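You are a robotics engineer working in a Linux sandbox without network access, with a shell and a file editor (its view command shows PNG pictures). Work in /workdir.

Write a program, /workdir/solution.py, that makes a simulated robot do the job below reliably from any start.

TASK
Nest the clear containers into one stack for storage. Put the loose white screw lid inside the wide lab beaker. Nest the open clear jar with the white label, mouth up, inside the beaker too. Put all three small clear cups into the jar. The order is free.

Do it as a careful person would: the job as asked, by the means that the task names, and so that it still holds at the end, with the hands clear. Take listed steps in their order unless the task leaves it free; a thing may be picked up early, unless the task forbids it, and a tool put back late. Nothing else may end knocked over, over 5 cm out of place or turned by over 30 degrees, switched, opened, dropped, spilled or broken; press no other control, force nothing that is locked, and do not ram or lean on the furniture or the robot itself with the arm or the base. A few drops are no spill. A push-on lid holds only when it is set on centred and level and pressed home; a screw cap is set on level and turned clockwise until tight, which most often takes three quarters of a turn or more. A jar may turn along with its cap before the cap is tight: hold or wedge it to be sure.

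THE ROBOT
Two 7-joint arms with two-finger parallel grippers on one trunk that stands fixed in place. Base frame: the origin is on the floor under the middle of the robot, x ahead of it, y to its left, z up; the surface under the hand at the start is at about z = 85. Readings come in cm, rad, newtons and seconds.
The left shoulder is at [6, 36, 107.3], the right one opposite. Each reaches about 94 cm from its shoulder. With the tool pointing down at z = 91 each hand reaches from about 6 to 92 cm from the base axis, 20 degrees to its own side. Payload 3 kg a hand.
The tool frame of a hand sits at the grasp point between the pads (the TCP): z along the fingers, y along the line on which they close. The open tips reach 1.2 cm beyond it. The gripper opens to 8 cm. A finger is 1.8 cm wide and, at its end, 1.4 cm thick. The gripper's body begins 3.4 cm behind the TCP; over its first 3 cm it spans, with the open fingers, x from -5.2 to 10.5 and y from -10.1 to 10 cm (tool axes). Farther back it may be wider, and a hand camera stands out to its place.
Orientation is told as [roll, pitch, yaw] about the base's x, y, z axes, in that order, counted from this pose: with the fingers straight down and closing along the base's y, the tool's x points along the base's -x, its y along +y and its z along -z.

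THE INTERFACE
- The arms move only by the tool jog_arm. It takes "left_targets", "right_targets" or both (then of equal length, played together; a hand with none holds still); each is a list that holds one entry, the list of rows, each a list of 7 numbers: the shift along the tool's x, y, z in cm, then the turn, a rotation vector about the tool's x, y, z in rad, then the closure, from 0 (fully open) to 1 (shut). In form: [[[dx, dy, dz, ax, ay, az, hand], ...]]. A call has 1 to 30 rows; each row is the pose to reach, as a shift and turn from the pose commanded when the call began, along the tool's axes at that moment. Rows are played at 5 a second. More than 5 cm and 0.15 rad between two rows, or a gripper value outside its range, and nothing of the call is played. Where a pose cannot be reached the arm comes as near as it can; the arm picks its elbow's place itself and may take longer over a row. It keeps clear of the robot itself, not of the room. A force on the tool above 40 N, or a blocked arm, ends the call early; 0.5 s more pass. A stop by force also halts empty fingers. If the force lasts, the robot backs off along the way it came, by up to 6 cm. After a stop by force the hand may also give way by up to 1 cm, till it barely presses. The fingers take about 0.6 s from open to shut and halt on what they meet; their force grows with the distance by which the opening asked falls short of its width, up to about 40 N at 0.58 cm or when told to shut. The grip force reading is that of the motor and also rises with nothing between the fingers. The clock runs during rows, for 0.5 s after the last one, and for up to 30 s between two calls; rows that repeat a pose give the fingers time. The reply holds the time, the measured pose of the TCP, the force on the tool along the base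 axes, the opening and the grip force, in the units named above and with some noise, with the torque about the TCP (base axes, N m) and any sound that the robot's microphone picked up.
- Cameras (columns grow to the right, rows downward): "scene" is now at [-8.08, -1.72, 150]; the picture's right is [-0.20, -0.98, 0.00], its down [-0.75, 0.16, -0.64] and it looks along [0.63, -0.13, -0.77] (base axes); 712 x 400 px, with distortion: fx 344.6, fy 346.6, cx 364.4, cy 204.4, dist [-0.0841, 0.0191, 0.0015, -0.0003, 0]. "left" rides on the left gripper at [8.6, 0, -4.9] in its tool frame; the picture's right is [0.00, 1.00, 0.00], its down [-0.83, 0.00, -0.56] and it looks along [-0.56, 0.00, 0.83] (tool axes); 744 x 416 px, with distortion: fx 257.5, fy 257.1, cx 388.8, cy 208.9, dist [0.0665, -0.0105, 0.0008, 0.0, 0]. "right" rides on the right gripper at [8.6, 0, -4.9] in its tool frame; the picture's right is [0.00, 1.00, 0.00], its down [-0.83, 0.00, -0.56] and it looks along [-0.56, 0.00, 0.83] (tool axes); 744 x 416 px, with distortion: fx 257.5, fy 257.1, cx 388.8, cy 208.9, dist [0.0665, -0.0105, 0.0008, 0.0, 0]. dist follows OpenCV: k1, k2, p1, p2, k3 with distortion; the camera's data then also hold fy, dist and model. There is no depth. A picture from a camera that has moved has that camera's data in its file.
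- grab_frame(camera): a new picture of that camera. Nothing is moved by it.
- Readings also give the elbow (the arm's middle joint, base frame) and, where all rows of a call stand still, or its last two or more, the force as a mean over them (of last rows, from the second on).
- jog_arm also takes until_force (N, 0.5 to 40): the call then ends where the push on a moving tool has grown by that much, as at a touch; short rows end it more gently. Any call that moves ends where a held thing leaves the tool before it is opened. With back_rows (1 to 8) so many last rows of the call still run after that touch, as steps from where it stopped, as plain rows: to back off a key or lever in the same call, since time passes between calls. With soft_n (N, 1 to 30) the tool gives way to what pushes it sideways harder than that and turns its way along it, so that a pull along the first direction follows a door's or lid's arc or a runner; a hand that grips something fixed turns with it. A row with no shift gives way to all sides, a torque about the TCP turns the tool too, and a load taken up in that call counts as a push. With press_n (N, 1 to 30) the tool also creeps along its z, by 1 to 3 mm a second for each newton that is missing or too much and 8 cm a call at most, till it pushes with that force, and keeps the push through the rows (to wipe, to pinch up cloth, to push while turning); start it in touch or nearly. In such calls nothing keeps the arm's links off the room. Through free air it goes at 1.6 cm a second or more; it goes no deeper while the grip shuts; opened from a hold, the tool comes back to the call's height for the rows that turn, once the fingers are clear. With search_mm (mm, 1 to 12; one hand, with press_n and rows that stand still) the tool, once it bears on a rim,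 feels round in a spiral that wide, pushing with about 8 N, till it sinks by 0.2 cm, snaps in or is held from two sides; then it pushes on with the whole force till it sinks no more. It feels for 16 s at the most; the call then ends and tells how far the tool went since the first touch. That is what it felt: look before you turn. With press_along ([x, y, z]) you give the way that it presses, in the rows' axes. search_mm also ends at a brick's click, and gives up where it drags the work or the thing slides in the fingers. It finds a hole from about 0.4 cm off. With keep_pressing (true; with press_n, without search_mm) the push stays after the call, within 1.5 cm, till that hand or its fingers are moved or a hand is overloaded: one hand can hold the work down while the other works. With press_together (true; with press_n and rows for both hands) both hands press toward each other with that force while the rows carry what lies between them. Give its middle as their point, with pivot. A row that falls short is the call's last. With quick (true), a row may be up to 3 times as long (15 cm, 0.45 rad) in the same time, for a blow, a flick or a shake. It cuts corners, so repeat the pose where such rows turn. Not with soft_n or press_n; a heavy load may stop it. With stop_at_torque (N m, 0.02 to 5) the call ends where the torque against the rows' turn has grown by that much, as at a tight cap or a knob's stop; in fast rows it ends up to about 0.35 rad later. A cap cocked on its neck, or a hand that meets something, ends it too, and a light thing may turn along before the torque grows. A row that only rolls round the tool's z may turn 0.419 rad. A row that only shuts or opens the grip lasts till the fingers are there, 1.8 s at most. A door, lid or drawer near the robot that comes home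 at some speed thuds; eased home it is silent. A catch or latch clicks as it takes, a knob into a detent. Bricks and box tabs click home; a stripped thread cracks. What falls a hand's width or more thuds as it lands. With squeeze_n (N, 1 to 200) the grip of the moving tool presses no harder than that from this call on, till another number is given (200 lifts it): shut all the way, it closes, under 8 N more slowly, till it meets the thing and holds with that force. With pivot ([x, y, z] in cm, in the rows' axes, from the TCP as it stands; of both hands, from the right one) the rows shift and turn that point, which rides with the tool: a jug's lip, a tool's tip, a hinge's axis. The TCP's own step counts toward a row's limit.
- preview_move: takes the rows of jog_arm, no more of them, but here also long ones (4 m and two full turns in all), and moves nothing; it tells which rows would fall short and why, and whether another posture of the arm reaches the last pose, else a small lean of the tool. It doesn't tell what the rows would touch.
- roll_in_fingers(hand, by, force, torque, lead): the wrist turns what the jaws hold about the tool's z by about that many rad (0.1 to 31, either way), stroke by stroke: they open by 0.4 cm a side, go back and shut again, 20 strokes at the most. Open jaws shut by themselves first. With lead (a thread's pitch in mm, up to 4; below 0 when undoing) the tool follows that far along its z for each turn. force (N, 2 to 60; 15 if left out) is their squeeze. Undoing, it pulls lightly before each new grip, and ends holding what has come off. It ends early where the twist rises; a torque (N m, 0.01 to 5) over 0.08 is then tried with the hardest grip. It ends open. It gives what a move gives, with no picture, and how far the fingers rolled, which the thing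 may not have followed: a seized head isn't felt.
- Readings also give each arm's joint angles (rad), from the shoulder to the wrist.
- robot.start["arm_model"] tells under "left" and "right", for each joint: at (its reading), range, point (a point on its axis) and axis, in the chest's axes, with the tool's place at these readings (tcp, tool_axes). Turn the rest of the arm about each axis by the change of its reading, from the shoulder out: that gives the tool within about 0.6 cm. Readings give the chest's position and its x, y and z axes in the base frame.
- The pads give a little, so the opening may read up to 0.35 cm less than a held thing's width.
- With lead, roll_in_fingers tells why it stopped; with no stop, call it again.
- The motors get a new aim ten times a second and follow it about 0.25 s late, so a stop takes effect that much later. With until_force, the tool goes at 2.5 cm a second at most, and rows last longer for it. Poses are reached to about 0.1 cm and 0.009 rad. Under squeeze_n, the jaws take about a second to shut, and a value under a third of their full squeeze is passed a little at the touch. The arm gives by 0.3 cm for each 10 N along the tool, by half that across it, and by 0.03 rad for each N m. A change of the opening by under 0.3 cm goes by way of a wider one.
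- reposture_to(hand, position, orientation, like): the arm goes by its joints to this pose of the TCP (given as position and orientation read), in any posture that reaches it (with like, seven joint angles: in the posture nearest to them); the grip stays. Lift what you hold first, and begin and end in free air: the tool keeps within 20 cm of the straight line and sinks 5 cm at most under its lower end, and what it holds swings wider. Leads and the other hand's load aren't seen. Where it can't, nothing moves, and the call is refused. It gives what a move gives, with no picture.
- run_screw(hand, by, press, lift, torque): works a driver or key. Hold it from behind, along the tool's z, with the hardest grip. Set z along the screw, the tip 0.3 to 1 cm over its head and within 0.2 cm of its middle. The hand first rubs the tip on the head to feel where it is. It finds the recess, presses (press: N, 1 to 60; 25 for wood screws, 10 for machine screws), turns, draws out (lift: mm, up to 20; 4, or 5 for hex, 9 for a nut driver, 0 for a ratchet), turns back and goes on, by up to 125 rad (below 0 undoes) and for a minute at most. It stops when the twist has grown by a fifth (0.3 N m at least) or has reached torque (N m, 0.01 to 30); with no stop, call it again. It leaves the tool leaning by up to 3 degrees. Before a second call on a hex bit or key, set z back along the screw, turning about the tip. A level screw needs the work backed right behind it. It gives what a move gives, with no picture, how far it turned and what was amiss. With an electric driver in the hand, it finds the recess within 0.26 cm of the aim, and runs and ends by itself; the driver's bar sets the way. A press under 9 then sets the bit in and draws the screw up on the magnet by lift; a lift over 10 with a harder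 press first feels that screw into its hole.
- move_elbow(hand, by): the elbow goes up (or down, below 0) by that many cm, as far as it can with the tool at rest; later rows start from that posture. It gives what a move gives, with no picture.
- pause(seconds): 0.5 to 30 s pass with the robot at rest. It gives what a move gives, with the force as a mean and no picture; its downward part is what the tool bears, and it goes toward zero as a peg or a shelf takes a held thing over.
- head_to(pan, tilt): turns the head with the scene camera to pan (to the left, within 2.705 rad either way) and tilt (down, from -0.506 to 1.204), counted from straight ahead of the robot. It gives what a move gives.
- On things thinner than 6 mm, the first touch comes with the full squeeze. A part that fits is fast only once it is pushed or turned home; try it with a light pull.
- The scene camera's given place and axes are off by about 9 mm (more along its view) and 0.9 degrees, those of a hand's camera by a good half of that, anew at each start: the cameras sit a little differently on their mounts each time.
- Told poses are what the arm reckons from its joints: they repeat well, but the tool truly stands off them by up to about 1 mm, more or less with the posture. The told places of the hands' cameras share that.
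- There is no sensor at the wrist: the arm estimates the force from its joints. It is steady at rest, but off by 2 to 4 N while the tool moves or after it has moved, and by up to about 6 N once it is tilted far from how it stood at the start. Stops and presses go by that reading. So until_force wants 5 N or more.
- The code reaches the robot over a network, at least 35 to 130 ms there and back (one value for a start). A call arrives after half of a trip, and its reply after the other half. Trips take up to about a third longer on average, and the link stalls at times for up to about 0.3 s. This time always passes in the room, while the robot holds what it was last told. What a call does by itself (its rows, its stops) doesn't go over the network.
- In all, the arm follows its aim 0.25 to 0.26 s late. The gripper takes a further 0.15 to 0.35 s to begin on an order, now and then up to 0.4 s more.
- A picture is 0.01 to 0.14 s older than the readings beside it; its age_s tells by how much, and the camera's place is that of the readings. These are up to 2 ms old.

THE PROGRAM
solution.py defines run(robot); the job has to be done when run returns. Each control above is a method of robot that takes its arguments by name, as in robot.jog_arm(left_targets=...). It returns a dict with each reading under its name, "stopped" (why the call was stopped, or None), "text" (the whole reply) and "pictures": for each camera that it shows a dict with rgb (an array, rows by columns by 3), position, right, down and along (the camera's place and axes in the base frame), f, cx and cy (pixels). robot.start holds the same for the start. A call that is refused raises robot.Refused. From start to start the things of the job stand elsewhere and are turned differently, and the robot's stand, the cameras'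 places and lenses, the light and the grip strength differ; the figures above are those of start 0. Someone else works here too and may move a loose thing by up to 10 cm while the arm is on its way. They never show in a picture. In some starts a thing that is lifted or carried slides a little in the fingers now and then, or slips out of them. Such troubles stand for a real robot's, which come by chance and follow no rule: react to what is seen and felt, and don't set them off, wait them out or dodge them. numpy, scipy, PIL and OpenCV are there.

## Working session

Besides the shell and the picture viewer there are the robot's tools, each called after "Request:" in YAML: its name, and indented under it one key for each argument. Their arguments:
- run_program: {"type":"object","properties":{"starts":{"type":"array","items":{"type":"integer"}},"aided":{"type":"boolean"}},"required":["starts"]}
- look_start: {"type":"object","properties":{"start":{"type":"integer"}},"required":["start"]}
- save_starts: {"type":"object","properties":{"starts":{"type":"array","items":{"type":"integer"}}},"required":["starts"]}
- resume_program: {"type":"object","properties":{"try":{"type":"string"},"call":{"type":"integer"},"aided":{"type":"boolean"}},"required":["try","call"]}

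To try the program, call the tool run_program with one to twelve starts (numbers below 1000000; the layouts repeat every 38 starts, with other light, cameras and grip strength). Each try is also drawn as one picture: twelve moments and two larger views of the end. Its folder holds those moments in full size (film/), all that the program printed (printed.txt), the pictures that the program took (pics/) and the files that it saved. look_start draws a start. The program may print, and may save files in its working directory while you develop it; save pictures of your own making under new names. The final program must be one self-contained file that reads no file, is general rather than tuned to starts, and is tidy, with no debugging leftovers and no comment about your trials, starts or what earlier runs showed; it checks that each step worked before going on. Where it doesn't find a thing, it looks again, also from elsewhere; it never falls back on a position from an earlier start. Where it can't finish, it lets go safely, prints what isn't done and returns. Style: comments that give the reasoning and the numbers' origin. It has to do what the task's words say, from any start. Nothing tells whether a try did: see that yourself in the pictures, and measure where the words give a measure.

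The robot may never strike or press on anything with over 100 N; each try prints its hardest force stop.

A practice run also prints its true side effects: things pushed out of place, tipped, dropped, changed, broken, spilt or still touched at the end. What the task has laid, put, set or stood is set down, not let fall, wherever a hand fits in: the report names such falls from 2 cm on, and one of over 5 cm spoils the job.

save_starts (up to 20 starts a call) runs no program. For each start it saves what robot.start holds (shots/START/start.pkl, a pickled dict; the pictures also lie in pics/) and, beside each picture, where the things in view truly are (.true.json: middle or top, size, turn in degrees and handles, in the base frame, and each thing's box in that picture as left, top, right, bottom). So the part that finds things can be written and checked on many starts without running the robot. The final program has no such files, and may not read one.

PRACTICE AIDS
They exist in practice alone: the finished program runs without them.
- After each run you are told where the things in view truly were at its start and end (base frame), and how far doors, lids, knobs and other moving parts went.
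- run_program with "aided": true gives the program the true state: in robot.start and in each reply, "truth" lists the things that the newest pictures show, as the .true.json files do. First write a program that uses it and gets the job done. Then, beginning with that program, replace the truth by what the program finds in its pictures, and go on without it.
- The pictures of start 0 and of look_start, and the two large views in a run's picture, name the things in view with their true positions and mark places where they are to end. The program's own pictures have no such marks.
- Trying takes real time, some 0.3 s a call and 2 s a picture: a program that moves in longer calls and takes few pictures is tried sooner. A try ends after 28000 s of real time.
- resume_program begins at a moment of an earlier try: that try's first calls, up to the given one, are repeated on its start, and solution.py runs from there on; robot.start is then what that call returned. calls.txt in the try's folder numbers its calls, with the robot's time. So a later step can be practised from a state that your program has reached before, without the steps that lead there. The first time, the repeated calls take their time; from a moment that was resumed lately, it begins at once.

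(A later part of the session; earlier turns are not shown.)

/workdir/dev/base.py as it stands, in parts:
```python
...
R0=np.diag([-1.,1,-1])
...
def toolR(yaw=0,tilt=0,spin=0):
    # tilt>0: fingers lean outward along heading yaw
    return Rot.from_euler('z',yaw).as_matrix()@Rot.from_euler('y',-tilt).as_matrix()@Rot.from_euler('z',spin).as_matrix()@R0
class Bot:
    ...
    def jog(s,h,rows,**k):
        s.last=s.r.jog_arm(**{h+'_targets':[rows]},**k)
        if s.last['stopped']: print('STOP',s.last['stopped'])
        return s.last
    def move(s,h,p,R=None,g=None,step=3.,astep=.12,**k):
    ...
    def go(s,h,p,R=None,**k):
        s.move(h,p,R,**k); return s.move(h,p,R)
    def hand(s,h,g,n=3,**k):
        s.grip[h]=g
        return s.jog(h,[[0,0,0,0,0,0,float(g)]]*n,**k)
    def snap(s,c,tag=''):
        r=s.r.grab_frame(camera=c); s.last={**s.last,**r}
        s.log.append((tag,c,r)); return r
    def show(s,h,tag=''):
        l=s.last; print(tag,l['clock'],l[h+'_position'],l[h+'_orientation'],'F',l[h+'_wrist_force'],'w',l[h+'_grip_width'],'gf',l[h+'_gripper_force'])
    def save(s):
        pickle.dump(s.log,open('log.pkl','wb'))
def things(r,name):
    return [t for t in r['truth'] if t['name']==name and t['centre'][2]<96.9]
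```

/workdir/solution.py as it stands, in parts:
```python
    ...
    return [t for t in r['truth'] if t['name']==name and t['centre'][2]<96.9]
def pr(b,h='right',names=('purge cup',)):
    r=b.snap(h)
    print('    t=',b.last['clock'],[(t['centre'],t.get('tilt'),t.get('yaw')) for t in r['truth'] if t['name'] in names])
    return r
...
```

```bash
cd /workdir; cat runs/009_start0/printed.txt | cut -c1-220
```

```text
    t= 3.6 [([70.9, 13.1, 87.0], 0, -77.0), ([72.5, -24.1, 87.0], 0, 103.0), ([72.9, -13.2, 87.0], 0, 37.0)]
    t= 5.0 [([70.9, 13.1, 87.0], 0, -77.0), ([72.5, -24.1, 87.0], 0, 103.0), ([72.9, -13.2, 87.0], 0, 37.0)]
gripped 11.6 [72.55, -24.1, 89.61] [0.0, -0.005, 0.0] F [-0.7, 0.7, 3.9] w 3.7 gf 6.9
lifted 13.7 [72.48, -24.1, 95.99] [0.002, 0.0, 0.0] F [-0.3, -0.1, -0.2] w 3.7 gf 7.3
    t= 13.7 [([70.9, 13.1, 87.0], 0, -77.0), ([72.4, -24.2, 93.4], 0, 103.0), ([72.9, -13.2, 87.0], 0, 37.0)]
STOP stopped in row 4 (right hand): the held thing left the tool; the commanded pose is now the measured one
    t= 20.7 [([70.9, 13.1, 87.0], 0, -77.0), ([72.6, -20.1, 87.0], 0, 109.0), ([72.9, -13.2, 87.0], 0, 37.0)]
pressed 29.8 [72.85, -13.22, 91.42] [0.002, 0.0, -0.001] F [0.6, 1.0, 0.2] w 2.56 gf 0.2
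clock: 29.8
left_position: [55.0, 40.03, 121.99]
left_orientation: [0.0, 0.0, 0.002]
left_wrist_force: [-0.7, 1.8, -2.5]
left_moment: [-0.32, -0.27, 0.01]
left_grip_width: 8.0
left_gripper_force: 0.0
left_joint angles: [0.021, -0.22, -0.091, 1.93, -0.021, 1.429, -0.065]
left_elbow: [7.11, 36.7, 139.
    t= 29.8 [([70.9, 13.1, 87.0], 0, -77.0), ([72.6, -20.1, 87.0], 0, 109.0), ([72.9, -13.2, 87.0], 0, 37.0)]
    t= 32.6 [([70.9, 13.1, 87.0], 0, -77.0), ([72.6, -20.1, 87.0], 0, 109.0), ([72.9, -13.2, 87.0], 0, 37.0)]
gripped 39.0 [72.92, -13.22, 92.17] [0.002, 0.0, 0.009] F [-0.9, -0.5, -0.2] w 0.0 gf 3.7
    t= 45.7 [([70.9, 13.1, 87.0], 0, -77.0), ([72.6, -20.1, 87.0], 0, 109.0), ([72.9, -13.2, 87.0], 0, 37.0)]
    t= 51.4 [([70.9, 13.1, 87.0], 0, -77.0), ([72.6, -20.1, 87.0], 0, 109.0), ([72.9, -13.2, 87.0], 0, 37.0)]
    t= 67.0 [([70.9, 13.1, 87.0], 0, -77.0), ([72.6, -20.1, 87.0], 0, 109.0), ([72.9, -13.2, 87.0], 0, 37.0)]
    t= 82.6 [([70.9, 13.1, 87.0], 0, -77.0), ([72.6, -20.1, 87.0], 0, 109.0), ([72.9, -13.2, 87.0], 0, 37.0)]
    t= 85.2 [([70.9, 13.1, 87.0], 0, -77.0), ([72.6, -20.1, 87.0], 0, 109.0), ([72.9, -13.2, 87.0], 0, 37.0)]
edge 0.3 101.1 [58.98, 36.07, 84.77] [0.0, 0.0, 0.0] F [0.0, 0.2, -0.1] w 8.0 gf 0.2
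edge 4.2 110.8 [57.92, 36.01, 80.85] [-0.002, -0.004, 0.0] F [-1.4, 1.9, -0.7] w 8.0 gf 0.1
STOP stopped in row 22 (left hand): the force on the tool changed by as much as was asked; the commanded pose now lies on the row's line, as far along as the tool got
edge 5.5 118.4 [54.85, 36.05, 79.45] [-0.002, -0.007, 0.0] F [0.2, 0.5, -0.8] w 8.0 gf 0.0
STOP stopped in row 22 (left hand): the force on the tool changed by as much as was asked; the commanded pose now lies on the row's line, as far along as the tool got
edge 8 125.8 [54.88, 36.0, 77.06] [0.003, -0.007, 0.0] F [-1.0, 1.6, 1.7] w 8.0 gf 0.2
```

```bash
cd /workdir; cat > dev/e7.py <<'E'
def pr(b,h='right',names=('purge cup',)):
    r=b.snap(h)
    print('    t=',b.last['clock'],b.last[h+'_position'],b.last[h+'_grip_width'],[(t['centre'],t.get('tilt'),t.get('yaw')) for t in r['truth'] if t['name'] in names])
    return r
def run(robot):
    b=Bot(robot); h='right'
    b.move('left',[50,40,122],toolR())
    R=toolR()
    def cups(): return sorted([t['centre'] for t in things(pr(b),'purge cup')],key=lambda c:c[1])
    def near(p,z=87): return min(cups(),key=lambda c:np.linalg.norm(np.array(c)-[*p,z]))[:2]
    def pick(p,z,sq=10,pre=0.2):
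        for k in range(4):
            b.move(h,[*p,z+5],R,g=pre); q=near(p,z-2.6)
            if np.linalg.norm(np.array(q)-p)>.5: p=q; continue
            p=q; b.go(h,[*p,z],R,step=1.5); b.hand(h,1.,squeeze_n=sq)
            if b.last[h+'_grip_width']>3: return p
            b.hand(h,pre)
    b.move(h,[68,-20,105],R)
    def nest(a,p,zt):
        for k in range(4):
            a=pick(a,89.6); b.move(h,[*a,zt+6],R,step=1.5); b.move(h,[*p,zt+6],R)
            if b.last[h+'_grip_width']<3: continue
            p=near(p,zt-2); b.go(h,[*p,zt+5],R); 
            if b.last[h+'_grip_width']<3: continue
            b.move(h,[*p,zt+3.3],R,step=.5); b.hand(h,.4); b.move(h,[*p,zt+5],R); return p
    c=cups()
    p=nest(c[0][:2],c[1][:2],89)
    b.hand(h,1-2.6/8); pr(b)
    b.move(h,[*p,91.5],R,step=.1,until_force=10); b.show(h,'pressed'); pr(b)
    b.move(h,[*p,94],R)
    p=pick(p,92.2)
    b.move(h,[*p,93.2],R,step=.5)
    for i in range(4):
        b.last=robot.pause(seconds=5 if i<2 else 15); pr(b)
    b.jog(h,[[0,0,-3*(i%2),0,0,0,1.] for i in range(9)]); pr(b)
    b.move(h,[*p,92.3],R,step=.5); b.hand(h,.3); b.move(h,[*p,110],R);b.move(h,[55,-25,115],R)
    r=robot.preview_move(right_targets=[[[-45,0,20,0,0,0,0]]]); print(r)
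    t=time.time()
    q=list(b.last['right_joint angles']); q[6]-=np.pi
    o=Rot.from_matrix(toolR(0,0.3,np.pi)@R0).as_euler('xyz')
    r=b.last=robot.reposture_to(hand='right',position=[62,-25,115],orientation=list(o),like=q); print(r['text'],time.time()-t); b.snap('right'); b.snap('scene')
    b.save()
E
cat dev/base.py dev/e7.py > solution.py
```

```text
(no output)
```

Request:
run_program:
  starts: [0,3]
  aided: true

```text
start 0: the program ran to its end; ended at 92 s after 45 calls; force stops 0; side effects: none; picture: runs/010_start0/film.png
truly, at the start (base frame, cm): lid middle [66.0, -8.0, 85.7], turned -90.0 degrees; lab beaker middle [64.4, 3.3, 89.7], turned 13.0 degrees; nozzle tip jar middle [63.0, 15.6, 89.4], turned -175.0 degrees; purge cup middle [70.9, 13.1, 87.0], turned -77.0 degrees; purge cup middle [72.5, -24.1, 87.0], turned 103.0 degrees; purge cup middle [72.9, -13.2, 87.0], turned 37.0 degrees; lid middle [91.0, -12.0, 97.3], turned -90.0 degrees; sponge middle [81.0, -26.0, 86.6]; nozzle tip middle [79.0, 23.0, 86.5], turned -90.0 degrees; nozzle tip middle [79.0, 19.5, 86.5], turned -90.0 degrees; lab balance tare button middle [89.4, 26.0, 91.1], slid to -0.0 (shut 0.0, open 0.2); alcohol bottle middle [91.0, -12.0, 91.4], turned -90.0 degrees; pre-inked stamp middle [79.5, 47.0, 88.7], turned -85.0 degrees; nozzle tip middle [79.0, 16.0, 86.5], turned -90.0 degrees; lot card middle [72.0, 50.0, 85.0], turned -86.0 degrees; nozzle tip middle [79.0, 12.5, 86.5], turned -90.0 degrees
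truly, at the end (base frame, cm): lid middle [66.0, -8.0, 85.7], turned -90.0 degrees; lab beaker middle [64.4, 3.3, 89.7], turned 13.0 degrees; nozzle tip jar middle [63.0, 15.6, 89.4], turned -175.0 degrees; purge cup middle [70.9, 13.1, 87.0], turned -77.0 degrees; purge cup middle [72.9, -13.2, 89.6], turned 103.0 degrees; purge cup middle [72.9, -13.2, 87.0], turned 38.0 degrees; sponge middle [81.0, -26.0, 86.6]; lid middle [91.0, -12.0, 97.3], turned -90.0 degrees; alcohol bottle middle [91.0, -12.0, 91.4], turned -90.0 degrees; degreaser spray bottle middle [97.0, -32.0, 96.2], turned 110.0 degrees; lot card middle [72.0, 50.0, 85.0], turned -86.0 degrees
truly, parts that move: lab balance tare button slides from 0 (shut) to 2 (open) mm: -0 at the start, -0 to -0 on the way, -0 at the end; degreaser spray bottle trigger turns from 0 (shut) to 20 (open) degrees: -0 at the start, -0 to -0 on the way, -0 at the end; white print button slides from 0 (shut) to 4 (open) mm: -0 at the start, -0 to -0 on the way, -0 at the end; printer power switch turns from 0 (shut) to 90 (open) degrees: 90 at the start, 90 to 90 on the way, 90 at the end
), ([72.9, -13.2, 87.0], 0, 38.0)]
    t= 80.3 [73.04, -13.18, 93.22] 3.69 [([70.9, 13.1, 87.0], 0, -77.0), ([72.9, -13.2, 90.6], 0, 104.0), ([72.9, -13.2, 87.0], 0, 38.0)]
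{'stopped': None, 'text': 'right hand would fall short: row 1 (row 1: the arm is stretched; short by 17.3 cm and 0.0 rad; no clear posture reaches the last pose from here)', 'right hand would fall short': 'row 1 (row 1: the arm is stretched; short by 17.3 cm and 0.0 rad; no clear posture reaches the last pose from here)', 'truth': [{'name': 'lid', 'centre': [66.0, -8.0, 85.7], 'size': [5.2, 5.2, 1.5], 'yaw': -90.0, 'tilt': 0, 'foot_top_z': [85.0, 86.5]}, {'name': 'lab beaker', 'centre': [64.4, 3.3, 89.7], 'size': [7.5, 7.1, 9.5], 'yaw': 13.0, 'tilt': 0, 'foot_top_z': [85.0, 94.5]}, {'name': 'nozzle tip jar', 'centre': [63.0, 15.6, 89.4], 'size': [5.6, 5.6, 8.8], 'yaw': -175.0, 'tilt': 0, 'foot_top_z': [85.0, 93.8]}, {'name': 'purge cup', 'centre': [70.9, 13.1, 87.0], 'size': [4.0, 3.8, 4.0], 'yaw': -77.0, 'tilt': 0, 'foot_top_z': [85.0, 89.0]}, {'name': 'purge cup', 'centre': [72.9, -13.2, 89.6], 'size': [4.0, 3.8, 4.0], 'yaw': 103.0, 'tilt': 0, 'foot_top_z': [87.6, 91.7]}, {'name': 'purge cup', 'centre': [72.9, -13.2, 87.0], 'size': [4.0, 3.8, 4.0], 'yaw': 38.0, 'tilt': 0, 'foot_top_z': [85.0, 89.0]}, {'name': 'sponge', 'centre': [81.0, -26.0, 86.6], 'corners': [[84.7, -29.9, 85.3], [83.2, -21.1, 85.3], [77.3, -22.1, 85.3], [78.8, -30.9, 86.7]], 'top_z': 88.2}, {'name': 'lid', 'centre': [91.0, -12.0, 97.3], 'size': [4.0, 4.0, 1.6], 'yaw': -90.0, 'tilt': 0, 'foot_top_z': [96.5, 98.1]}, {'name': 'lot card', 'centre': [72.0, 50.0, 85.0], 'size': [10.5, 7.4, 0.0], 'yaw': -86.0, 'tilt': 0, 'foot_top_z': [85.0, 85.0]}], 'pictures': {}}
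clock: 91.9
left_position: [49.96, 40.01, 121.98]
left_orientation: [0.0, 0.0, 0.002]
left_wrist_force: [-0.1, 1.2, -1.2]
left_moment: [0.01, -0.17, 0.04]
left_grip_width: 8.0
left_gripper_force: 0.1
left_joint angles: [0.023, -0.374, -0.093, 2.079, -0.035, 1.435, -0.059]
left_elbow: [2.11, 36.9, 139.69]
right_position: [62.01, -25.0, 115.0]
right_orientation: [0.002, 0.297, 3.14]
right_wrist_force: [-0.3, 0.9, 0.4]
right_moment: [-0.08, -0.04, 0.14]
right_grip_width: 5.59
right_gripper_force: 0.0
right_joint angles: [0.379, -0.129, -0.162, 2.1, -0.11, 0.883, -2.868]
right_elbow: [10.19, -35.81, 139.7]
chest position: [-0.01, 0.01, 107.29]
chest axes: [[1.0, 0.0, 0.0001], [0.0, 1.0, 0.0], [-0.0001, 0.0, 1.0]]
head pan, tilt: [-0.204, 0.878] 5.1236443519592285

start 3: the program ran to its end; ended at 90 s after 45 calls; force stops 0; side effects: none; picture: runs/010_start3/film.png
truly, at the start (base frame, cm): lid middle [66.0, -8.0, 85.7], turned -90.0 degrees; lab beaker middle [65.8, 23.5, 89.7], turned -18.0 degrees; nozzle tip jar middle [66.5, 12.2, 89.4], turned -53.0 degrees; purge cup middle [74.3, -8.3, 87.0], turned -45.0 degrees; purge cup middle [77.2, 5.4, 87.0], turned 15.0 degrees; purge cup middle [70.5, -22.0, 87.0], turned -170.0 degrees; nozzle tip middle [79.0, 23.0, 86.5], turned -90.0 degrees; nozzle tip middle [79.0, 19.5, 86.5], turned -90.0 degrees; nozzle tip middle [79.0, 16.0, 86.5], turned -90.0 degrees; nozzle tip middle [79.0, 12.5, 86.5], turned -90.0 degrees; sponge middle [81.0, -26.0, 86.6]; lab balance tare button middle [89.4, 26.0, 91.1], slid to -0.0 (shut 0.0, open 0.2)
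truly, at the end (base frame, cm): lid middle [66.0, -8.0, 85.7], turned -90.0 degrees; lab beaker middle [65.8, 23.5, 89.7], turned -18.0 degrees; nozzle tip jar middle [66.5, 12.2, 89.4], turned -53.0 degrees; purge cup middle [74.3, -8.2, 87.0], turned -46.0 degrees; purge cup middle [77.2, 5.4, 87.0], turned 15.0 degrees; purge cup middle [74.3, -8.2, 89.7], turned -169.0 degrees; sponge middle [81.0, -26.0, 86.6]; lid middle [91.0, -12.0, 97.3], turned -90.0 degrees; degreaser spray bottle trigger middle [98.0, -34.9, 103.0], turned to -0.0 degrees (shut 0.0, open 20.0); alcohol bottle middle [91.0, -12.0, 91.4], turned -90.0 degrees; degreaser spray bottle middle [97.0, -32.0, 96.2], turned 110.0 degrees; lot card middle [72.0, 50.0, 85.0], turned -86.0 degrees
truly, parts that move: lab balance tare button slides from 0 (shut) to 2 (open) mm: -0 at the start, -0 to -0 on the way, -0 at the end; degreaser spray bottle trigger turns from 0 (shut) to 20 (open) degrees: -0 at the start, -0 to -0 on the way, -0 at the end; white print button slides from 0 (shut) to 4 (open) mm: -0 at the start, -0 to -0 on the way, -0 at the end; printer power switch turns from 0 (shut) to 90 (open) degrees: 90 at the start, 90 to 90 on the way, 90 at the end
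0, 15.0), ([74.3, -8.3, 90.6], 1, -170.0)]
    t= 78.7 [74.27, -8.35, 93.22] 3.75 [([74.3, -8.3, 87.0], 0, -46.0), ([77.2, 5.4, 87.0], 0, 15.0), ([74.3, -8.3, 90.7], 1, -170.0)]
{'stopped': None, 'text': 'right hand would fall short: row 1 (row 1: the arm is stretched; short by 17.2 cm and 0.0 rad; no clear posture reaches the last pose from here)', 'right hand would fall short': 'row 1 (row 1: the arm is stretched; short by 17.2 cm and 0.0 rad; no clear posture reaches the last pose from here)', 'truth': [{'name': 'lid', 'centre': [66.0, -8.0, 85.7], 'size': [5.2, 5.2, 1.5], 'yaw': -90.0, 'tilt': 0, 'foot_top_z': [85.0, 86.5]}, {'name': 'lab beaker', 'centre': [65.8, 23.5, 89.7], 'size': [7.5, 7.1, 9.5], 'yaw': -18.0, 'tilt': 0, 'foot_top_z': [85.0, 94.5]}, {'name': 'nozzle tip jar', 'centre': [66.5, 12.2, 89.4], 'size': [5.6, 5.6, 8.8], 'yaw': -53.0, 'tilt': 0, 'foot_top_z': [85.0, 93.8]}, {'name': 'purge cup', 'centre': [74.3, -8.2, 87.0], 'size': [4.0, 3.8, 4.0], 'yaw': -46.0, 'tilt': 0, 'foot_top_z': [85.0, 89.0]}, {'name': 'purge cup', 'centre': [77.2, 5.4, 87.0], 'size': [4.0, 3.8, 4.0], 'yaw': 15.0, 'tilt': 0, 'foot_top_z': [85.0, 89.0]}, {'name': 'purge cup', 'centre': [74.3, -8.2, 89.7], 'size': [4.0, 3.8, 4.0], 'yaw': -169.0, 'tilt': 0, 'foot_top_z': [87.7, 91.8]}, {'name': 'sponge', 'centre': [81.0, -26.0, 86.6], 'corners': [[84.7, -29.9, 85.3], [83.2, -21.1, 85.3], [77.3, -22.1, 85.3], [78.8, -30.9, 86.7]], 'top_z': 88.2}, {'name': 'lid', 'centre': [91.0, -12.0, 97.3], 'size': [4.0, 4.0, 1.6], 'yaw': -90.0, 'tilt': 0, 'foot_top_z': [96.5, 98.1]}, {'name': 'lot card', 'centre': [72.0, 50.0, 85.0], 'size': [10.5, 7.4, 0.0], 'yaw': -86.0, 'tilt': 0, 'foot_top_z': [85.0, 85.0]}], 'pictures': {}}
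clock: 90.2
left_position: [49.96, 39.99, 121.98]
left_orientation: [-0.002, 0.0, 0.002]
left_wrist_force: [0.0, -0.3, -1.0]
left_moment: [0.13, 0.07, 0.13]
left_grip_width: 8.0
left_gripper_force: 0.1
left_joint angles: [0.016, -0.374, -0.089, 2.079, -0.031, 1.435, -0.059]
left_elbow: [2.11, 36.8, 139.69]
right_position: [62.01, -24.99, 114.99]
right_orientation: [0.002, 0.304, 3.138]
right_wrist_force: [-0.2, 0.2, -1.3]
right_moment: [0.21, 0.02, 0.08]
right_grip_width: 5.65
right_gripper_force: 0.0
right_joint angles: [0.321, -0.131, -0.106, 2.105, -0.105, 0.873, -2.871]
right_elbow: [10.1, -35.62, 139.72]
chest position: [0.0, 0.0, 107.32]
chest axes: [[1.0, 0.0, 0.0], [0.0, 1.0, 0.0], [0.0, 0.0, 1.0]]
head pan, tilt: [-0.098, 0.848] 5.006448745727539
```

```bash
cd /workdir; cat runs/010_start0/printed.txt runs/011_start3/printed.txt | cut -c1-420
```

```text
    t= 3.4 [68.0, -20.02, 105.08] 8.0 [([70.9, 13.1, 87.0], 0, -77.0), ([72.5, -24.1, 87.0], 0, 103.0), ([72.9, -13.2, 87.0], 0, 37.0)]
    t= 5.0 [72.52, -24.12, 94.59] 6.4 [([70.9, 13.1, 87.0], 0, -77.0), ([72.5, -24.1, 87.0], 0, 103.0), ([72.9, -13.2, 87.0], 0, 37.0)]
    t= 13.2 [72.96, -13.23, 95.01] 3.72 [([70.9, 13.1, 87.0], 0, -77.0), ([73.0, -13.3, 92.4], 0, 103.0), ([72.9, -13.2, 87.0], 0, 37.0)]
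    t= 21.6 [72.86, -13.25, 94.04] 2.71 [([70.9, 13.1, 87.0], 0, -77.0), ([72.9, -13.3, 89.6], 0, 103.0), ([72.9, -13.3, 87.0], 0, 38.0)]
STOP stopped in row 20 (right hand): the force on the tool changed by as much as was asked; the commanded pose now lies on the row's line, as far along as the tool got
pressed 26.1 [73.05, -13.18, 92.8] [0.0, 0.0, 0.0] F [0.2, 0.7, 0.8] w 2.68 gf 0.2
    t= 26.1 [73.05, -13.18, 92.8] 2.68 [([70.9, 13.1, 87.0], 0, -77.0), ([73.0, -13.2, 89.6], 0, 103.0), ([73.0, -13.2, 87.0], 0, 38.0)]
    t= 28.5 [72.97, -13.26, 97.19] 6.38 [([70.9, 13.1, 87.0], 0, -77.0), ([73.0, -13.2, 89.6], 0, 104.0), ([73.0, -13.2, 87.0], 0, 38.0)]
    t= 40.8 [72.98, -13.16, 93.15] 3.7 [([70.9, 13.1, 87.0], 0, -77.0), ([72.9, -13.2, 90.6], 0, 104.0), ([72.9, -13.2, 87.0], 0, 38.0)]
    t= 46.5 [72.98, -13.16, 93.15] 3.7 [([70.9, 13.1, 87.0], 0, -77.0), ([72.9, -13.2, 90.6], 0, 104.0), ([72.9, -13.2, 87.0], 0, 38.0)]
    t= 62.1 [72.98, -13.16, 93.15] 3.7 [([70.9, 13.1, 87.0], 0, -77.0), ([72.9, -13.2, 90.6], 0, 104.0), ([72.9, -13.2, 87.0], 0, 38.0)]
    t= 77.7 [72.98, -13.16, 93.15] 3.69 [([70.9, 13.1, 87.0], 0, -77.0), ([72.9, -13.2, 90.6], 0, 104.0), ([72.9, -13.2, 87.0], 0, 38.0)]
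    t= 80.3 [73.04, -13.18, 93.22] 3.69 [([70.9, 13.1, 87.0], 0, -77.0), ([72.9, -13.2, 90.6], 0, 104.0), ([72.9, -13.2, 87.0], 0, 38.0)]
{'stopped': None, 'text': 'right hand would fall short: row 1 (row 1: the arm is stretched; short by 17.3 cm and 0.0 rad; no clear posture reaches the last pose from here)', 'right hand would fall short': 'row 1 (row 1: the arm is stretched; short by 17.3 cm and 0.0 rad; no clear posture reaches the last pose from here)', 'truth': [{'name': 'lid', 'centre': [66.0, -8.0, 85.7], 'size': [5.2, 5.2, 1.5], 'yaw': -90.0, '
clock: 91.9
left_position: [49.96, 40.01, 121.98]
left_orientation: [0.0, 0.0, 0.002]
left_wrist_force: [-0.1, 1.2, -1.2]
left_moment: [0.01, -0.17, 0.04]
left_grip_width: 8.0
left_gripper_force: 0.1
left_joint angles: [0.023, -0.374, -0.093, 2.079, -0.035, 1.435, -0.059]
left_elbow: [2.11, 36.9, 139.69]
right_position: [62.01, -25.0, 115.0]
right_orientation: [0.002, 0.297, 3.14]
right_wrist_force: [-0.3, 0.9, 0.4]
right_moment: [-0.08, -0.04, 0.14]
right_grip_width: 5.59
right_gripper_force: 0.0
right_joint angles: [0.379, -0.129, -0.162, 2.1, -0.11, 0.883, -2.868]
right_elbow: [10.19, -35.81, 139.7]
chest position: [-0.01, 0.01, 107.29]
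chest axes: [[1.0, 0.0, 0.0001], [0.0, 1.0, 0.0], [-0.0001, 0.0, 1.0]]
head pan, tilt: [-0.204, 0.878] 5.1236443519592285
cat: runs/011_start3/printed.txt: No such file or directory
```

```bash
cd /workdir; cat > dev/aid.py <<'E'
class Aid(Bot):
    h='right'
    def pr(s,tag='',names=('purge cup','nozzle tip jar')):
        r=s.snap(s.h); h=s.h
        print(tag,'t=',s.last['clock'],s.last[h+'_position'],s.last[h+'_grip_width'],[(t['name'][:3],t['centre'],t.get('tilt'),t.get('yaw')) for t in r['truth'] if t['name'] in names])
        return r
    def near(s,p,z=87,name='purge cup',tag=''):
        return min((t['centre'] for t in things(s.pr(tag),name)),key=lambda c:np.linalg.norm(np.array(c)-[*p,z]))
    def w(s): return s.last[s.h+'_grip_width']
    def pick(s,p,z,R,sq=10,pre=0.2,name='purge cup',zc=87):
        h=s.h
        for k in range(4):
            s.move(h,[*p,z+6],R,g=pre); q=s.near(p,zc,name)[:2]
            if np.linalg.norm(np.array(q)-p)>.5: p=q; continue
            p=q; s.go(h,[*p,z],R,step=1.5); s.hand(h,1.,squeeze_n=sq)
            if s.w()>3: return p
            s.hand(h,pre)
E
cat > dev/e8.py <<'E'
def run(robot):
    b=Aid(robot); h='right'; R=toolR()
    b.move('left',[50,40,122],toolR())
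    b.move(h,[68,-20,105],R)
    a=[72.5,-24.1]
    for k in range(4):
        a=b.pick(a,89.6,R); b.move(h,[*a,95],R,step=1.5); b.move(h,[72.9,-13.2,95],R)
        if b.w()<3: continue
        p=b.near([72.9,-13.2])[:2]; b.go(h,[*p,94],R)
        if b.w()>3: break
    b.move(h,[*p,92.5],R,step=.5)
    for hold in (1,3):
        rows=[[0,0,.1*i,0,0,0,1.] for i in range(1,6)]+[[0,0,.5,0,0,0,1.]]
        b.jog(h,rows); b.show(h,'pressed')
        b.jog(h,[[0,0,-1.5,0,0,0,1.]]); b.pr('lifted')
        for i in range(hold):
            b.last=robot.pause(seconds=.5); b.pr('  wait')
        b.move(h,[*p,92.4],R,step=.5)
    b.move(h,[*p,104],R)
    J=[63,15.6]
    b.move(h,[*J,104],R); J=b.near(J,89.4,'nozzle tip jar')[:2]
    for i in range(12):
        b.go(h,[*J,97],toolR(0,0,0) if i==0 else toolR(0,0,np.radians(3.3)))
        b.go(h,[*J,95.1],step=.7); b.hand(h,.4); 
        b.move(h,[*J,96],R); c=b.near(J,92,tag='trial %d'%i)
        if c[2]<91: break
        b.go(h,[*J,95.3],R); b.go(h,[*J,95.05],R); b.hand(h,1.,squeeze_n=6); b.move(h,[*J,97],R,step=.7)
        if b.w()<3: print('no regrip'); break
    b.save()
E
cat dev/base.py dev/aid.py dev/e8.py > solution.py
```

```text
(no output)
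```

Request:
run_program:
  starts: [0]
  aided: true

```text
start 0: the program ran to its end; ended at 41 s after 43 calls; force stops 0; side effects: none; picture: runs/011_start0/film.png
truly, at the start (base frame, cm): lid middle [66.0, -8.0, 85.7], turned -90.0 degrees; lab beaker middle [64.4, 3.3, 89.7], turned 13.0 degrees; nozzle tip jar middle [63.0, 15.6, 89.4], turned -175.0 degrees; purge cup middle [70.9, 13.1, 87.0], turned -77.0 degrees; purge cup middle [72.5, -24.1, 87.0], turned 103.0 degrees; purge cup middle [72.9, -13.2, 87.0], turned 37.0 degrees; lid middle [91.0, -12.0, 97.3], turned -90.0 degrees; sponge middle [81.0, -26.0, 86.6]; nozzle tip middle [79.0, 23.0, 86.5], turned -90.0 degrees; nozzle tip middle [79.0, 19.5, 86.5], turned -90.0 degrees; lab balance tare button middle [89.4, 26.0, 91.1], slid to -0.0 (shut 0.0, open 0.2); alcohol bottle middle [91.0, -12.0, 91.4], turned -90.0 degrees; pre-inked stamp middle [79.5, 47.0, 88.7], turned -85.0 degrees; nozzle tip middle [79.0, 16.0, 86.5], turned -90.0 degrees; lot card middle [72.0, 50.0, 85.0], turned -86.0 degrees; nozzle tip middle [79.0, 12.5, 86.5], turned -90.0 degrees
truly, at the end (base frame, cm): lid middle [66.0, -8.0, 85.7], turned -90.0 degrees; lab beaker middle [64.4, 3.3, 89.7], turned 13.0 degrees; nozzle tip jar middle [63.0, 15.6, 89.4], turned -175.0 degrees; purge cup middle [70.9, 13.1, 87.0], turned -77.0 degrees; purge cup middle [63.5, 15.6, 87.4], turned 115.0 degrees; purge cup middle [72.8, -13.3, 87.0], turned 39.0 degrees; nozzle tip middle [79.0, 16.0, 86.5], turned -90.0 degrees; nozzle tip middle [79.0, 12.5, 86.5], turned -90.0 degrees; nozzle tip middle [79.0, 19.5, 86.5], turned -90.0 degrees; nozzle tip middle [79.0, 23.0, 86.5],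 turned -90.0 degrees; lab balance tare button middle [89.4, 26.0, 91.1], slid to -0.0 (shut 0.0, open 0.2); pre-inked stamp middle [79.5, 47.0, 88.7], turned -85.0 degrees; lot card middle [72.0, 50.0, 85.0], turned -86.0 degrees; lid middle [91.0, -12.0, 97.3], turned -90.0 degrees; alcohol bottle middle [91.0, -12.0, 91.4], turned -90.0 degrees; lab balance side door middle [101.3, 21.8, 104.2], slid to 0.0 (shut 0.0, open 10.8)
truly, parts that move: lab balance tare button slides from 0 (shut) to 2 (open) mm: -0 at the start, -0 to -0 on the way, -0 at the end; degreaser spray bottle trigger turns from 0 (shut) to 20 (open) degrees: -0 at the start, -0 to -0 on the way, -0 at the end; white print button slides from 0 (shut) to 4 (open) mm: -0 at the start, -0 to -0 on the way, -0 at the end; printer power switch turns from 0 (shut) to 90 (open) degrees: 90 at the start, 90 to 90 on the way, 90 at the end; lab balance side door slides from 0 (shut) to 108 (open) mm: 0 at the start, 0 to 0 on the way, 0 at the end
, -175.0), ('pur', [70.9, 13.1, 87.0], 0, -77.0), ('pur', [70.5, -23.3, 87.0], 0, 102.0), ('pur', [72.9, -13.2, 87.0], 0, 37.0)]
 t= 5.6 [70.47, -23.34, 95.52] 6.4 [('noz', [63.0, 15.6, 89.4], 0, -175.0), ('pur', [70.9, 13.1, 87.0], 0, -77.0), ('pur', [65.5, -21.2, 87.0], 0, 99.0), ('pur', [72.9, -13.2, 87.0], 0, 37.0)]
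 t= 6.6 [65.46, -21.19, 95.63] 6.4 [('noz', [63.0, 15.6, 89.4], 0, -175.0), ('pur', [70.9, 13.1, 87.0], 0, -77.0), ('pur', [65.5, -21.2, 87.0], 0, 99.0), ('pur', [72.9, -13.2, 87.0], 0, 37.0)]
 t= 15.5 [72.87, -13.17, 94.98] 3.63 [('noz', [63.0, 15.6, 89.4], 0, -175.0), ('pur', [70.9, 13.1, 87.0], 0, -77.0), ('pur', [72.9, -13.3, 92.3], 1, 110.0), ('pur', [72.9, -13.2, 87.0], 0, 37.0)]
pressed 20.1 [72.96, -13.22, 92.23] [-0.003, -0.009, -0.004] F [-1.0, 0.3, 4.7] w 3.63 gf 9.2
lifted t= 20.9 [72.92, -13.23, 93.43] 3.63 [('noz', [63.0, 15.6, 89.4], 0, -175.0), ('pur', [70.9, 13.1, 87.0], 0, -77.0), ('pur', [72.9, -13.3, 90.7], 1, 110.0), ('pur', [73.0, -13.3, 87.0], 0, 37.0)]
  wait t= 22.0 [72.93, -13.22, 93.46] 3.63 [('noz', [63.0, 15.6, 89.4], 0, -175.0), ('pur', [70.9, 13.1, 87.0], 0, -77.0), ('pur', [73.0, -13.3, 90.8], 1, 110.0), ('pur', [73.0, -13.3, 87.0], 0, 37.0)]
pressed 25.1 [72.97, -13.18, 92.22] [0.0, 0.0, 0.005] F [0.0, 0.5, 5.2] w 3.63 gf 9.8
lifted t= 25.8 [72.93, -13.21, 93.43] 3.63 [('noz', [63.0, 15.6, 89.4], 0, -175.0), ('pur', [70.9, 13.1, 87.0], 0, -77.0), ('pur', [72.9, -13.3, 90.7], 1, 111.0), ('pur', [72.8, -13.3, 87.0], 0, 39.0)]
  wait t= 27.0 [72.92, -13.22, 93.45] 3.63 [('noz', [63.0, 15.6, 89.4], 0, -175.0), ('pur', [70.9, 13.1, 87.0], 0, -77.0), ('pur', [72.9, -13.3, 90.8], 1, 111.0), ('pur', [72.8, -13.3, 87.0], 0, 39.0)]
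  wait t= 28.1 [72.92, -13.22, 93.45] 3.63 [('noz', [63.0, 15.6, 89.4], 0, -175.0), ('pur', [70.9, 13.1, 87.0], 0, -77.0), ('pur', [72.9, -13.3, 90.8], 1, 111.0), ('pur', [72.8, -13.3, 87.0], 0, 39.0)]
  wait t= 29.2 [72.92, -13.22, 93.45] 3.63 [('noz', [63.0, 15.6, 89.4], 0, -175.0), ('pur', [70.9, 13.1, 87.0], 0, -77.0), ('pur', [72.9, -13.3, 90.8], 1, 111.0), ('pur', [72.8, -13.3, 87.0], 0, 39.0)]
 t= 34.7 [62.85, 15.54, 103.98] 3.63 [('noz', [63.0, 15.6, 89.4], 0, -175.0), ('pur', [70.9, 13.1, 87.0], 0, -77.0), ('pur', [62.9, 15.5, 101.3], 1, 110.0), ('pur', [72.8, -13.3, 87.0], 0, 39.0)]
trial 0 t= 41.1 [63.01, 15.48, 96.01] 4.83 [('noz', [63.0, 15.6, 89.4], 0, -175.0), ('pur', [70.9, 13.1, 87.0], 0, -77.0), ('pur', [63.5, 15.6, 87.4], 0, 115.0), ('pur', [72.8, -13.3, 87.0], 0, 39.0)]
```

```bash
cd /workdir; d=$(ls -d runs/* | tail -1); echo $d; cat $d/printed.txt | cut -c1-260
```

```text
runs/011_start0
 t= 4.7 [72.58, -24.09, 95.62] 6.4 [('noz', [63.0, 15.6, 89.4], 0, -175.0), ('pur', [70.9, 13.1, 87.0], 0, -77.0), ('pur', [70.5, -23.3, 87.0], 0, 102.0), ('pur', [72.9, -13.2, 87.0], 0, 37.0)]
 t= 5.6 [70.47, -23.34, 95.52] 6.4 [('noz', [63.0, 15.6, 89.4], 0, -175.0), ('pur', [70.9, 13.1, 87.0], 0, -77.0), ('pur', [65.5, -21.2, 87.0], 0, 99.0), ('pur', [72.9, -13.2, 87.0], 0, 37.0)]
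 t= 6.6 [65.46, -21.19, 95.63] 6.4 [('noz', [63.0, 15.6, 89.4], 0, -175.0), ('pur', [70.9, 13.1, 87.0], 0, -77.0), ('pur', [65.5, -21.2, 87.0], 0, 99.0), ('pur', [72.9, -13.2, 87.0], 0, 37.0)]
 t= 15.5 [72.87, -13.17, 94.98] 3.63 [('noz', [63.0, 15.6, 89.4], 0, -175.0), ('pur', [70.9, 13.1, 87.0], 0, -77.0), ('pur', [72.9, -13.3, 92.3], 1, 110.0), ('pur', [72.9, -13.2, 87.0], 0, 37.0)]
pressed 20.1 [72.96, -13.22, 92.23] [-0.003, -0.009, -0.004] F [-1.0, 0.3, 4.7] w 3.63 gf 9.2
lifted t= 20.9 [72.92, -13.23, 93.43] 3.63 [('noz', [63.0, 15.6, 89.4], 0, -175.0), ('pur', [70.9, 13.1, 87.0], 0, -77.0), ('pur', [72.9, -13.3, 90.7], 1, 110.0), ('pur', [73.0, -13.3, 87.0], 0, 37.0)]
  wait t= 22.0 [72.93, -13.22, 93.46] 3.63 [('noz', [63.0, 15.6, 89.4], 0, -175.0), ('pur', [70.9, 13.1, 87.0], 0, -77.0), ('pur', [73.0, -13.3, 90.8], 1, 110.0), ('pur', [73.0, -13.3, 87.0], 0, 37.0)]
pressed 25.1 [72.97, -13.18, 92.22] [0.0, 0.0, 0.005] F [0.0, 0.5, 5.2] w 3.63 gf 9.8
lifted t= 25.8 [72.93, -13.21, 93.43] 3.63 [('noz', [63.0, 15.6, 89.4], 0, -175.0), ('pur', [70.9, 13.1, 87.0], 0, -77.0), ('pur', [72.9, -13.3, 90.7], 1, 111.0), ('pur', [72.8, -13.3, 87.0], 0, 39.0)]
  wait t= 27.0 [72.92, -13.22, 93.45] 3.63 [('noz', [63.0, 15.6, 89.4], 0, -175.0), ('pur', [70.9, 13.1, 87.0], 0, -77.0), ('pur', [72.9, -13.3, 90.8], 1, 111.0), ('pur', [72.8, -13.3, 87.0], 0, 39.0)]
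  wait t= 28.1 [72.92, -13.22, 93.45] 3.63 [('noz', [63.0, 15.6, 89.4], 0, -175.0), ('pur', [70.9, 13.1, 87.0], 0, -77.0), ('pur', [72.9, -13.3, 90.8], 1, 111.0), ('pur', [72.8, -13.3, 87.0], 0, 39.0)]
  wait t= 29.2 [72.92, -13.22, 93.45] 3.63 [('noz', [63.0, 15.6, 89.4], 0, -175.0), ('pur', [70.9, 13.1, 87.0], 0, -77.0), ('pur', [72.9, -13.3, 90.8], 1, 111.0), ('pur', [72.8, -13.3, 87.0], 0, 39.0)]
 t= 34.7 [62.85, 15.54, 103.98] 3.63 [('noz', [63.0, 15.6, 89.4], 0, -175.0), ('pur', [70.9, 13.1, 87.0], 0, -77.0), ('pur', [62.9, 15.5, 101.3], 1, 110.0), ('pur', [72.8, -13.3, 87.0], 0, 39.0)]
trial 0 t= 41.1 [63.01, 15.48, 96.01] 4.83 [('noz', [63.0, 15.6, 89.4], 0, -175.0), ('pur', [70.9, 13.1, 87.0], 0, -77.0), ('pur', [63.5, 15.6, 87.4], 0, 115.0), ('pur', [72.8, -13.3, 87.0], 0, 39.0)]
```

```bash
cd /workdir; cat > dev/e9.py <<'E'
def run(robot):
    b=Aid(robot); h='right'; R=toolR()
    b.move('left',[50,40,122],toolR())
    b.move(h,[68,-20,105],R)
    a=[72.5,-24.1]
    for k in range(4):
        a=b.pick(a,89.6,R,sq=8); b.move(h,[*a,95],R,step=1.5); b.move(h,[72.9,-13.2,95],R)
        if b.w()<3: continue
        p=b.near([72.9,-13.2])[:2]; b.go(h,[*p,94],R)
        if b.w()>3: break
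    b.move(h,[*p,92.5],R,step=.5); b.hand(h,.3); b.move(h,[*p,95],R)
    for k in range(3):
        p=b.pick(p,89.6,R,sq=8); b.move(h,[*p,102],R)
        J=[63,15.6]
        b.move(h,[*J,102],R); J=b.near(J,89.4,'nozzle tip jar')[:2]
        b.go(h,[*J,99],R); b.pr()
        if b.w()>3: break
E
cat dev/base.py dev/aid.py dev/e9.py > solution.py
```

```text
(no output)
```

Request:
run_program:
  starts: [0]
  aided: true

```text
start 0: the program ran to its end; ended at 32 s after 26 calls; force stops 0; side effects: cup is still touched; picture: runs/012_start0/film.png
truly, at the start (base frame, cm): lid middle [66.0, -8.0, 85.7], turned -90.0 degrees; lab beaker middle [64.4, 3.3, 89.7], turned 13.0 degrees; nozzle tip jar middle [63.0, 15.6, 89.4], turned -175.0 degrees; purge cup middle [70.9, 13.1, 87.0], turned -77.0 degrees; purge cup middle [72.5, -24.1, 87.0], turned 103.0 degrees; purge cup middle [72.9, -13.2, 87.0], turned 37.0 degrees; lid middle [91.0, -12.0, 97.3], turned -90.0 degrees; sponge middle [81.0, -26.0, 86.6]; nozzle tip middle [79.0, 23.0, 86.5], turned -90.0 degrees; nozzle tip middle [79.0, 19.5, 86.5], turned -90.0 degrees; lab balance tare button middle [89.4, 26.0, 91.1], slid to -0.0 (shut 0.0, open 0.2); alcohol bottle middle [91.0, -12.0, 91.4], turned -90.0 degrees; pre-inked stamp middle [79.5, 47.0, 88.7], turned -85.0 degrees; nozzle tip middle [79.0, 16.0, 86.5], turned -90.0 degrees; lot card middle [72.0, 50.0, 85.0], turned -86.0 degrees; nozzle tip middle [79.0, 12.5, 86.5], turned -90.0 degrees
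truly, at the end (base frame, cm): lid middle [66.0, -8.0, 85.7], turned -90.0 degrees; lab beaker middle [64.4, 3.3, 89.7], turned 13.0 degrees; nozzle tip jar middle [63.0, 15.6, 89.4], turned -175.0 degrees; purge cup middle [70.9, 13.1, 87.0], turned -77.0 degrees; purge cup middle [63.0, 15.5, 99.0], turned 102.0 degrees; purge cup middle [63.0, 15.5, 96.3], turned 36.0 degrees; nozzle tip middle [79.0, 16.0, 86.5], turned -90.0 degrees; nozzle tip middle [79.0, 12.5, 86.5], turned -90.0 degrees; nozzle tip middle [79.0, 19.5, 86.5], turned -90.0 degrees; nozzle tip middle [79.0, 23.0, 86.5], turned -90.0 degrees; lab balance tare button middle [89.4, 26.0, 91.1], slid to -0.0 (shut 0.0, open 0.2); pre-inked stamp middle [79.5, 47.0, 88.7], turned -85.0 degrees; lot card middle [72.0, 50.0, 85.0], turned -86.0 degrees; lab balance side door middle [101.3, 21.8, 104.2], slid to 0.0 (shut 0.0, open 10.8); lid middle [91.0, -12.0, 97.3], turned -90.0 degrees; printer power switch middle [102.5, 9.5, 97.0], turned to 90.0 degrees (shut 0.0, open 90.0)
truly, parts that move: lab balance tare button slides from 0 (shut) to 2 (open) mm: -0 at the start, -0 to -0 on the way, -0 at the end; degreaser spray bottle trigger turns from 0 (shut) to 20 (open) degrees: -0 at the start, -0 to -0 on the way, -0 at the end; white print button slides from 0 (shut) to 4 (open) mm: -0 at the start, -0 to -0 on the way, -0 at the end; printer power switch turns from 0 (shut) to 90 (open) degrees: 90 at the start, 90 to 90 on the way, 90 at the end; lab balance side door slides from 0 (shut) to 108 (open) mm: 0 at the start, 0 to 0 on the way, 0 at the end
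 t= 4.9 [72.48, -24.11, 95.7] 6.4 [('noz', [63.0, 15.6, 89.4], 0, -175.0), ('pur', [70.9, 13.1, 87.0], 0, -77.0), ('pur', [72.5, -24.1, 87.0], 0, 103.0), ('pur', [72.9, -13.2, 87.0], 0, 37.0)]
 t= 13.6 [72.89, -13.18, 95.05] 3.7 [('noz', [63.0, 15.6, 89.4], 0, -175.0), ('pur', [70.9, 13.1, 87.0], 0, -77.0), ('pur', [72.9, -13.2, 92.4], 1, 104.0), ('pur', [72.9, -13.2, 87.0], 0, 37.0)]
 t= 20.3 [72.87, -13.18, 95.67] 6.4 [('noz', [63.0, 15.6, 89.4], 0, -175.0), ('pur', [70.9, 13.1, 87.0], 0, -77.0), ('pur', [72.9, -13.2, 89.7], 1, 103.0), ('pur', [73.0, -13.2, 87.0], 0, 37.0)]
 t= 30.4 [63.15, 15.61, 101.79] 3.76 [('noz', [63.0, 15.6, 89.4], 0, -175.0), ('pur', [70.9, 13.1, 87.0], 0, -77.0), ('pur', [63.0, 15.6, 101.9], 0, 102.0), ('pur', [63.0, 15.6, 99.2], 0, 36.0)]
 t= 32.0 [63.08, 15.58, 98.9] 3.76 [('noz', [63.0, 15.6, 89.4], 0, -175.0), ('pur', [70.9, 13.1, 87.0], 0, -77.0), ('pur', [63.0, 15.5, 99.0], 0, 102.0), ('pur', [63.0, 15.5, 96.3], 0, 36.0)]
```

```bash
cd /workdir; d=$(ls -d runs/* | tail -1); echo $d; tail -3 $d/calls.txt
```

```text
runs/012_start0
24 31.2 s jog_arm
25 32.0 s jog_arm
26 32.1 s grab_frame
```

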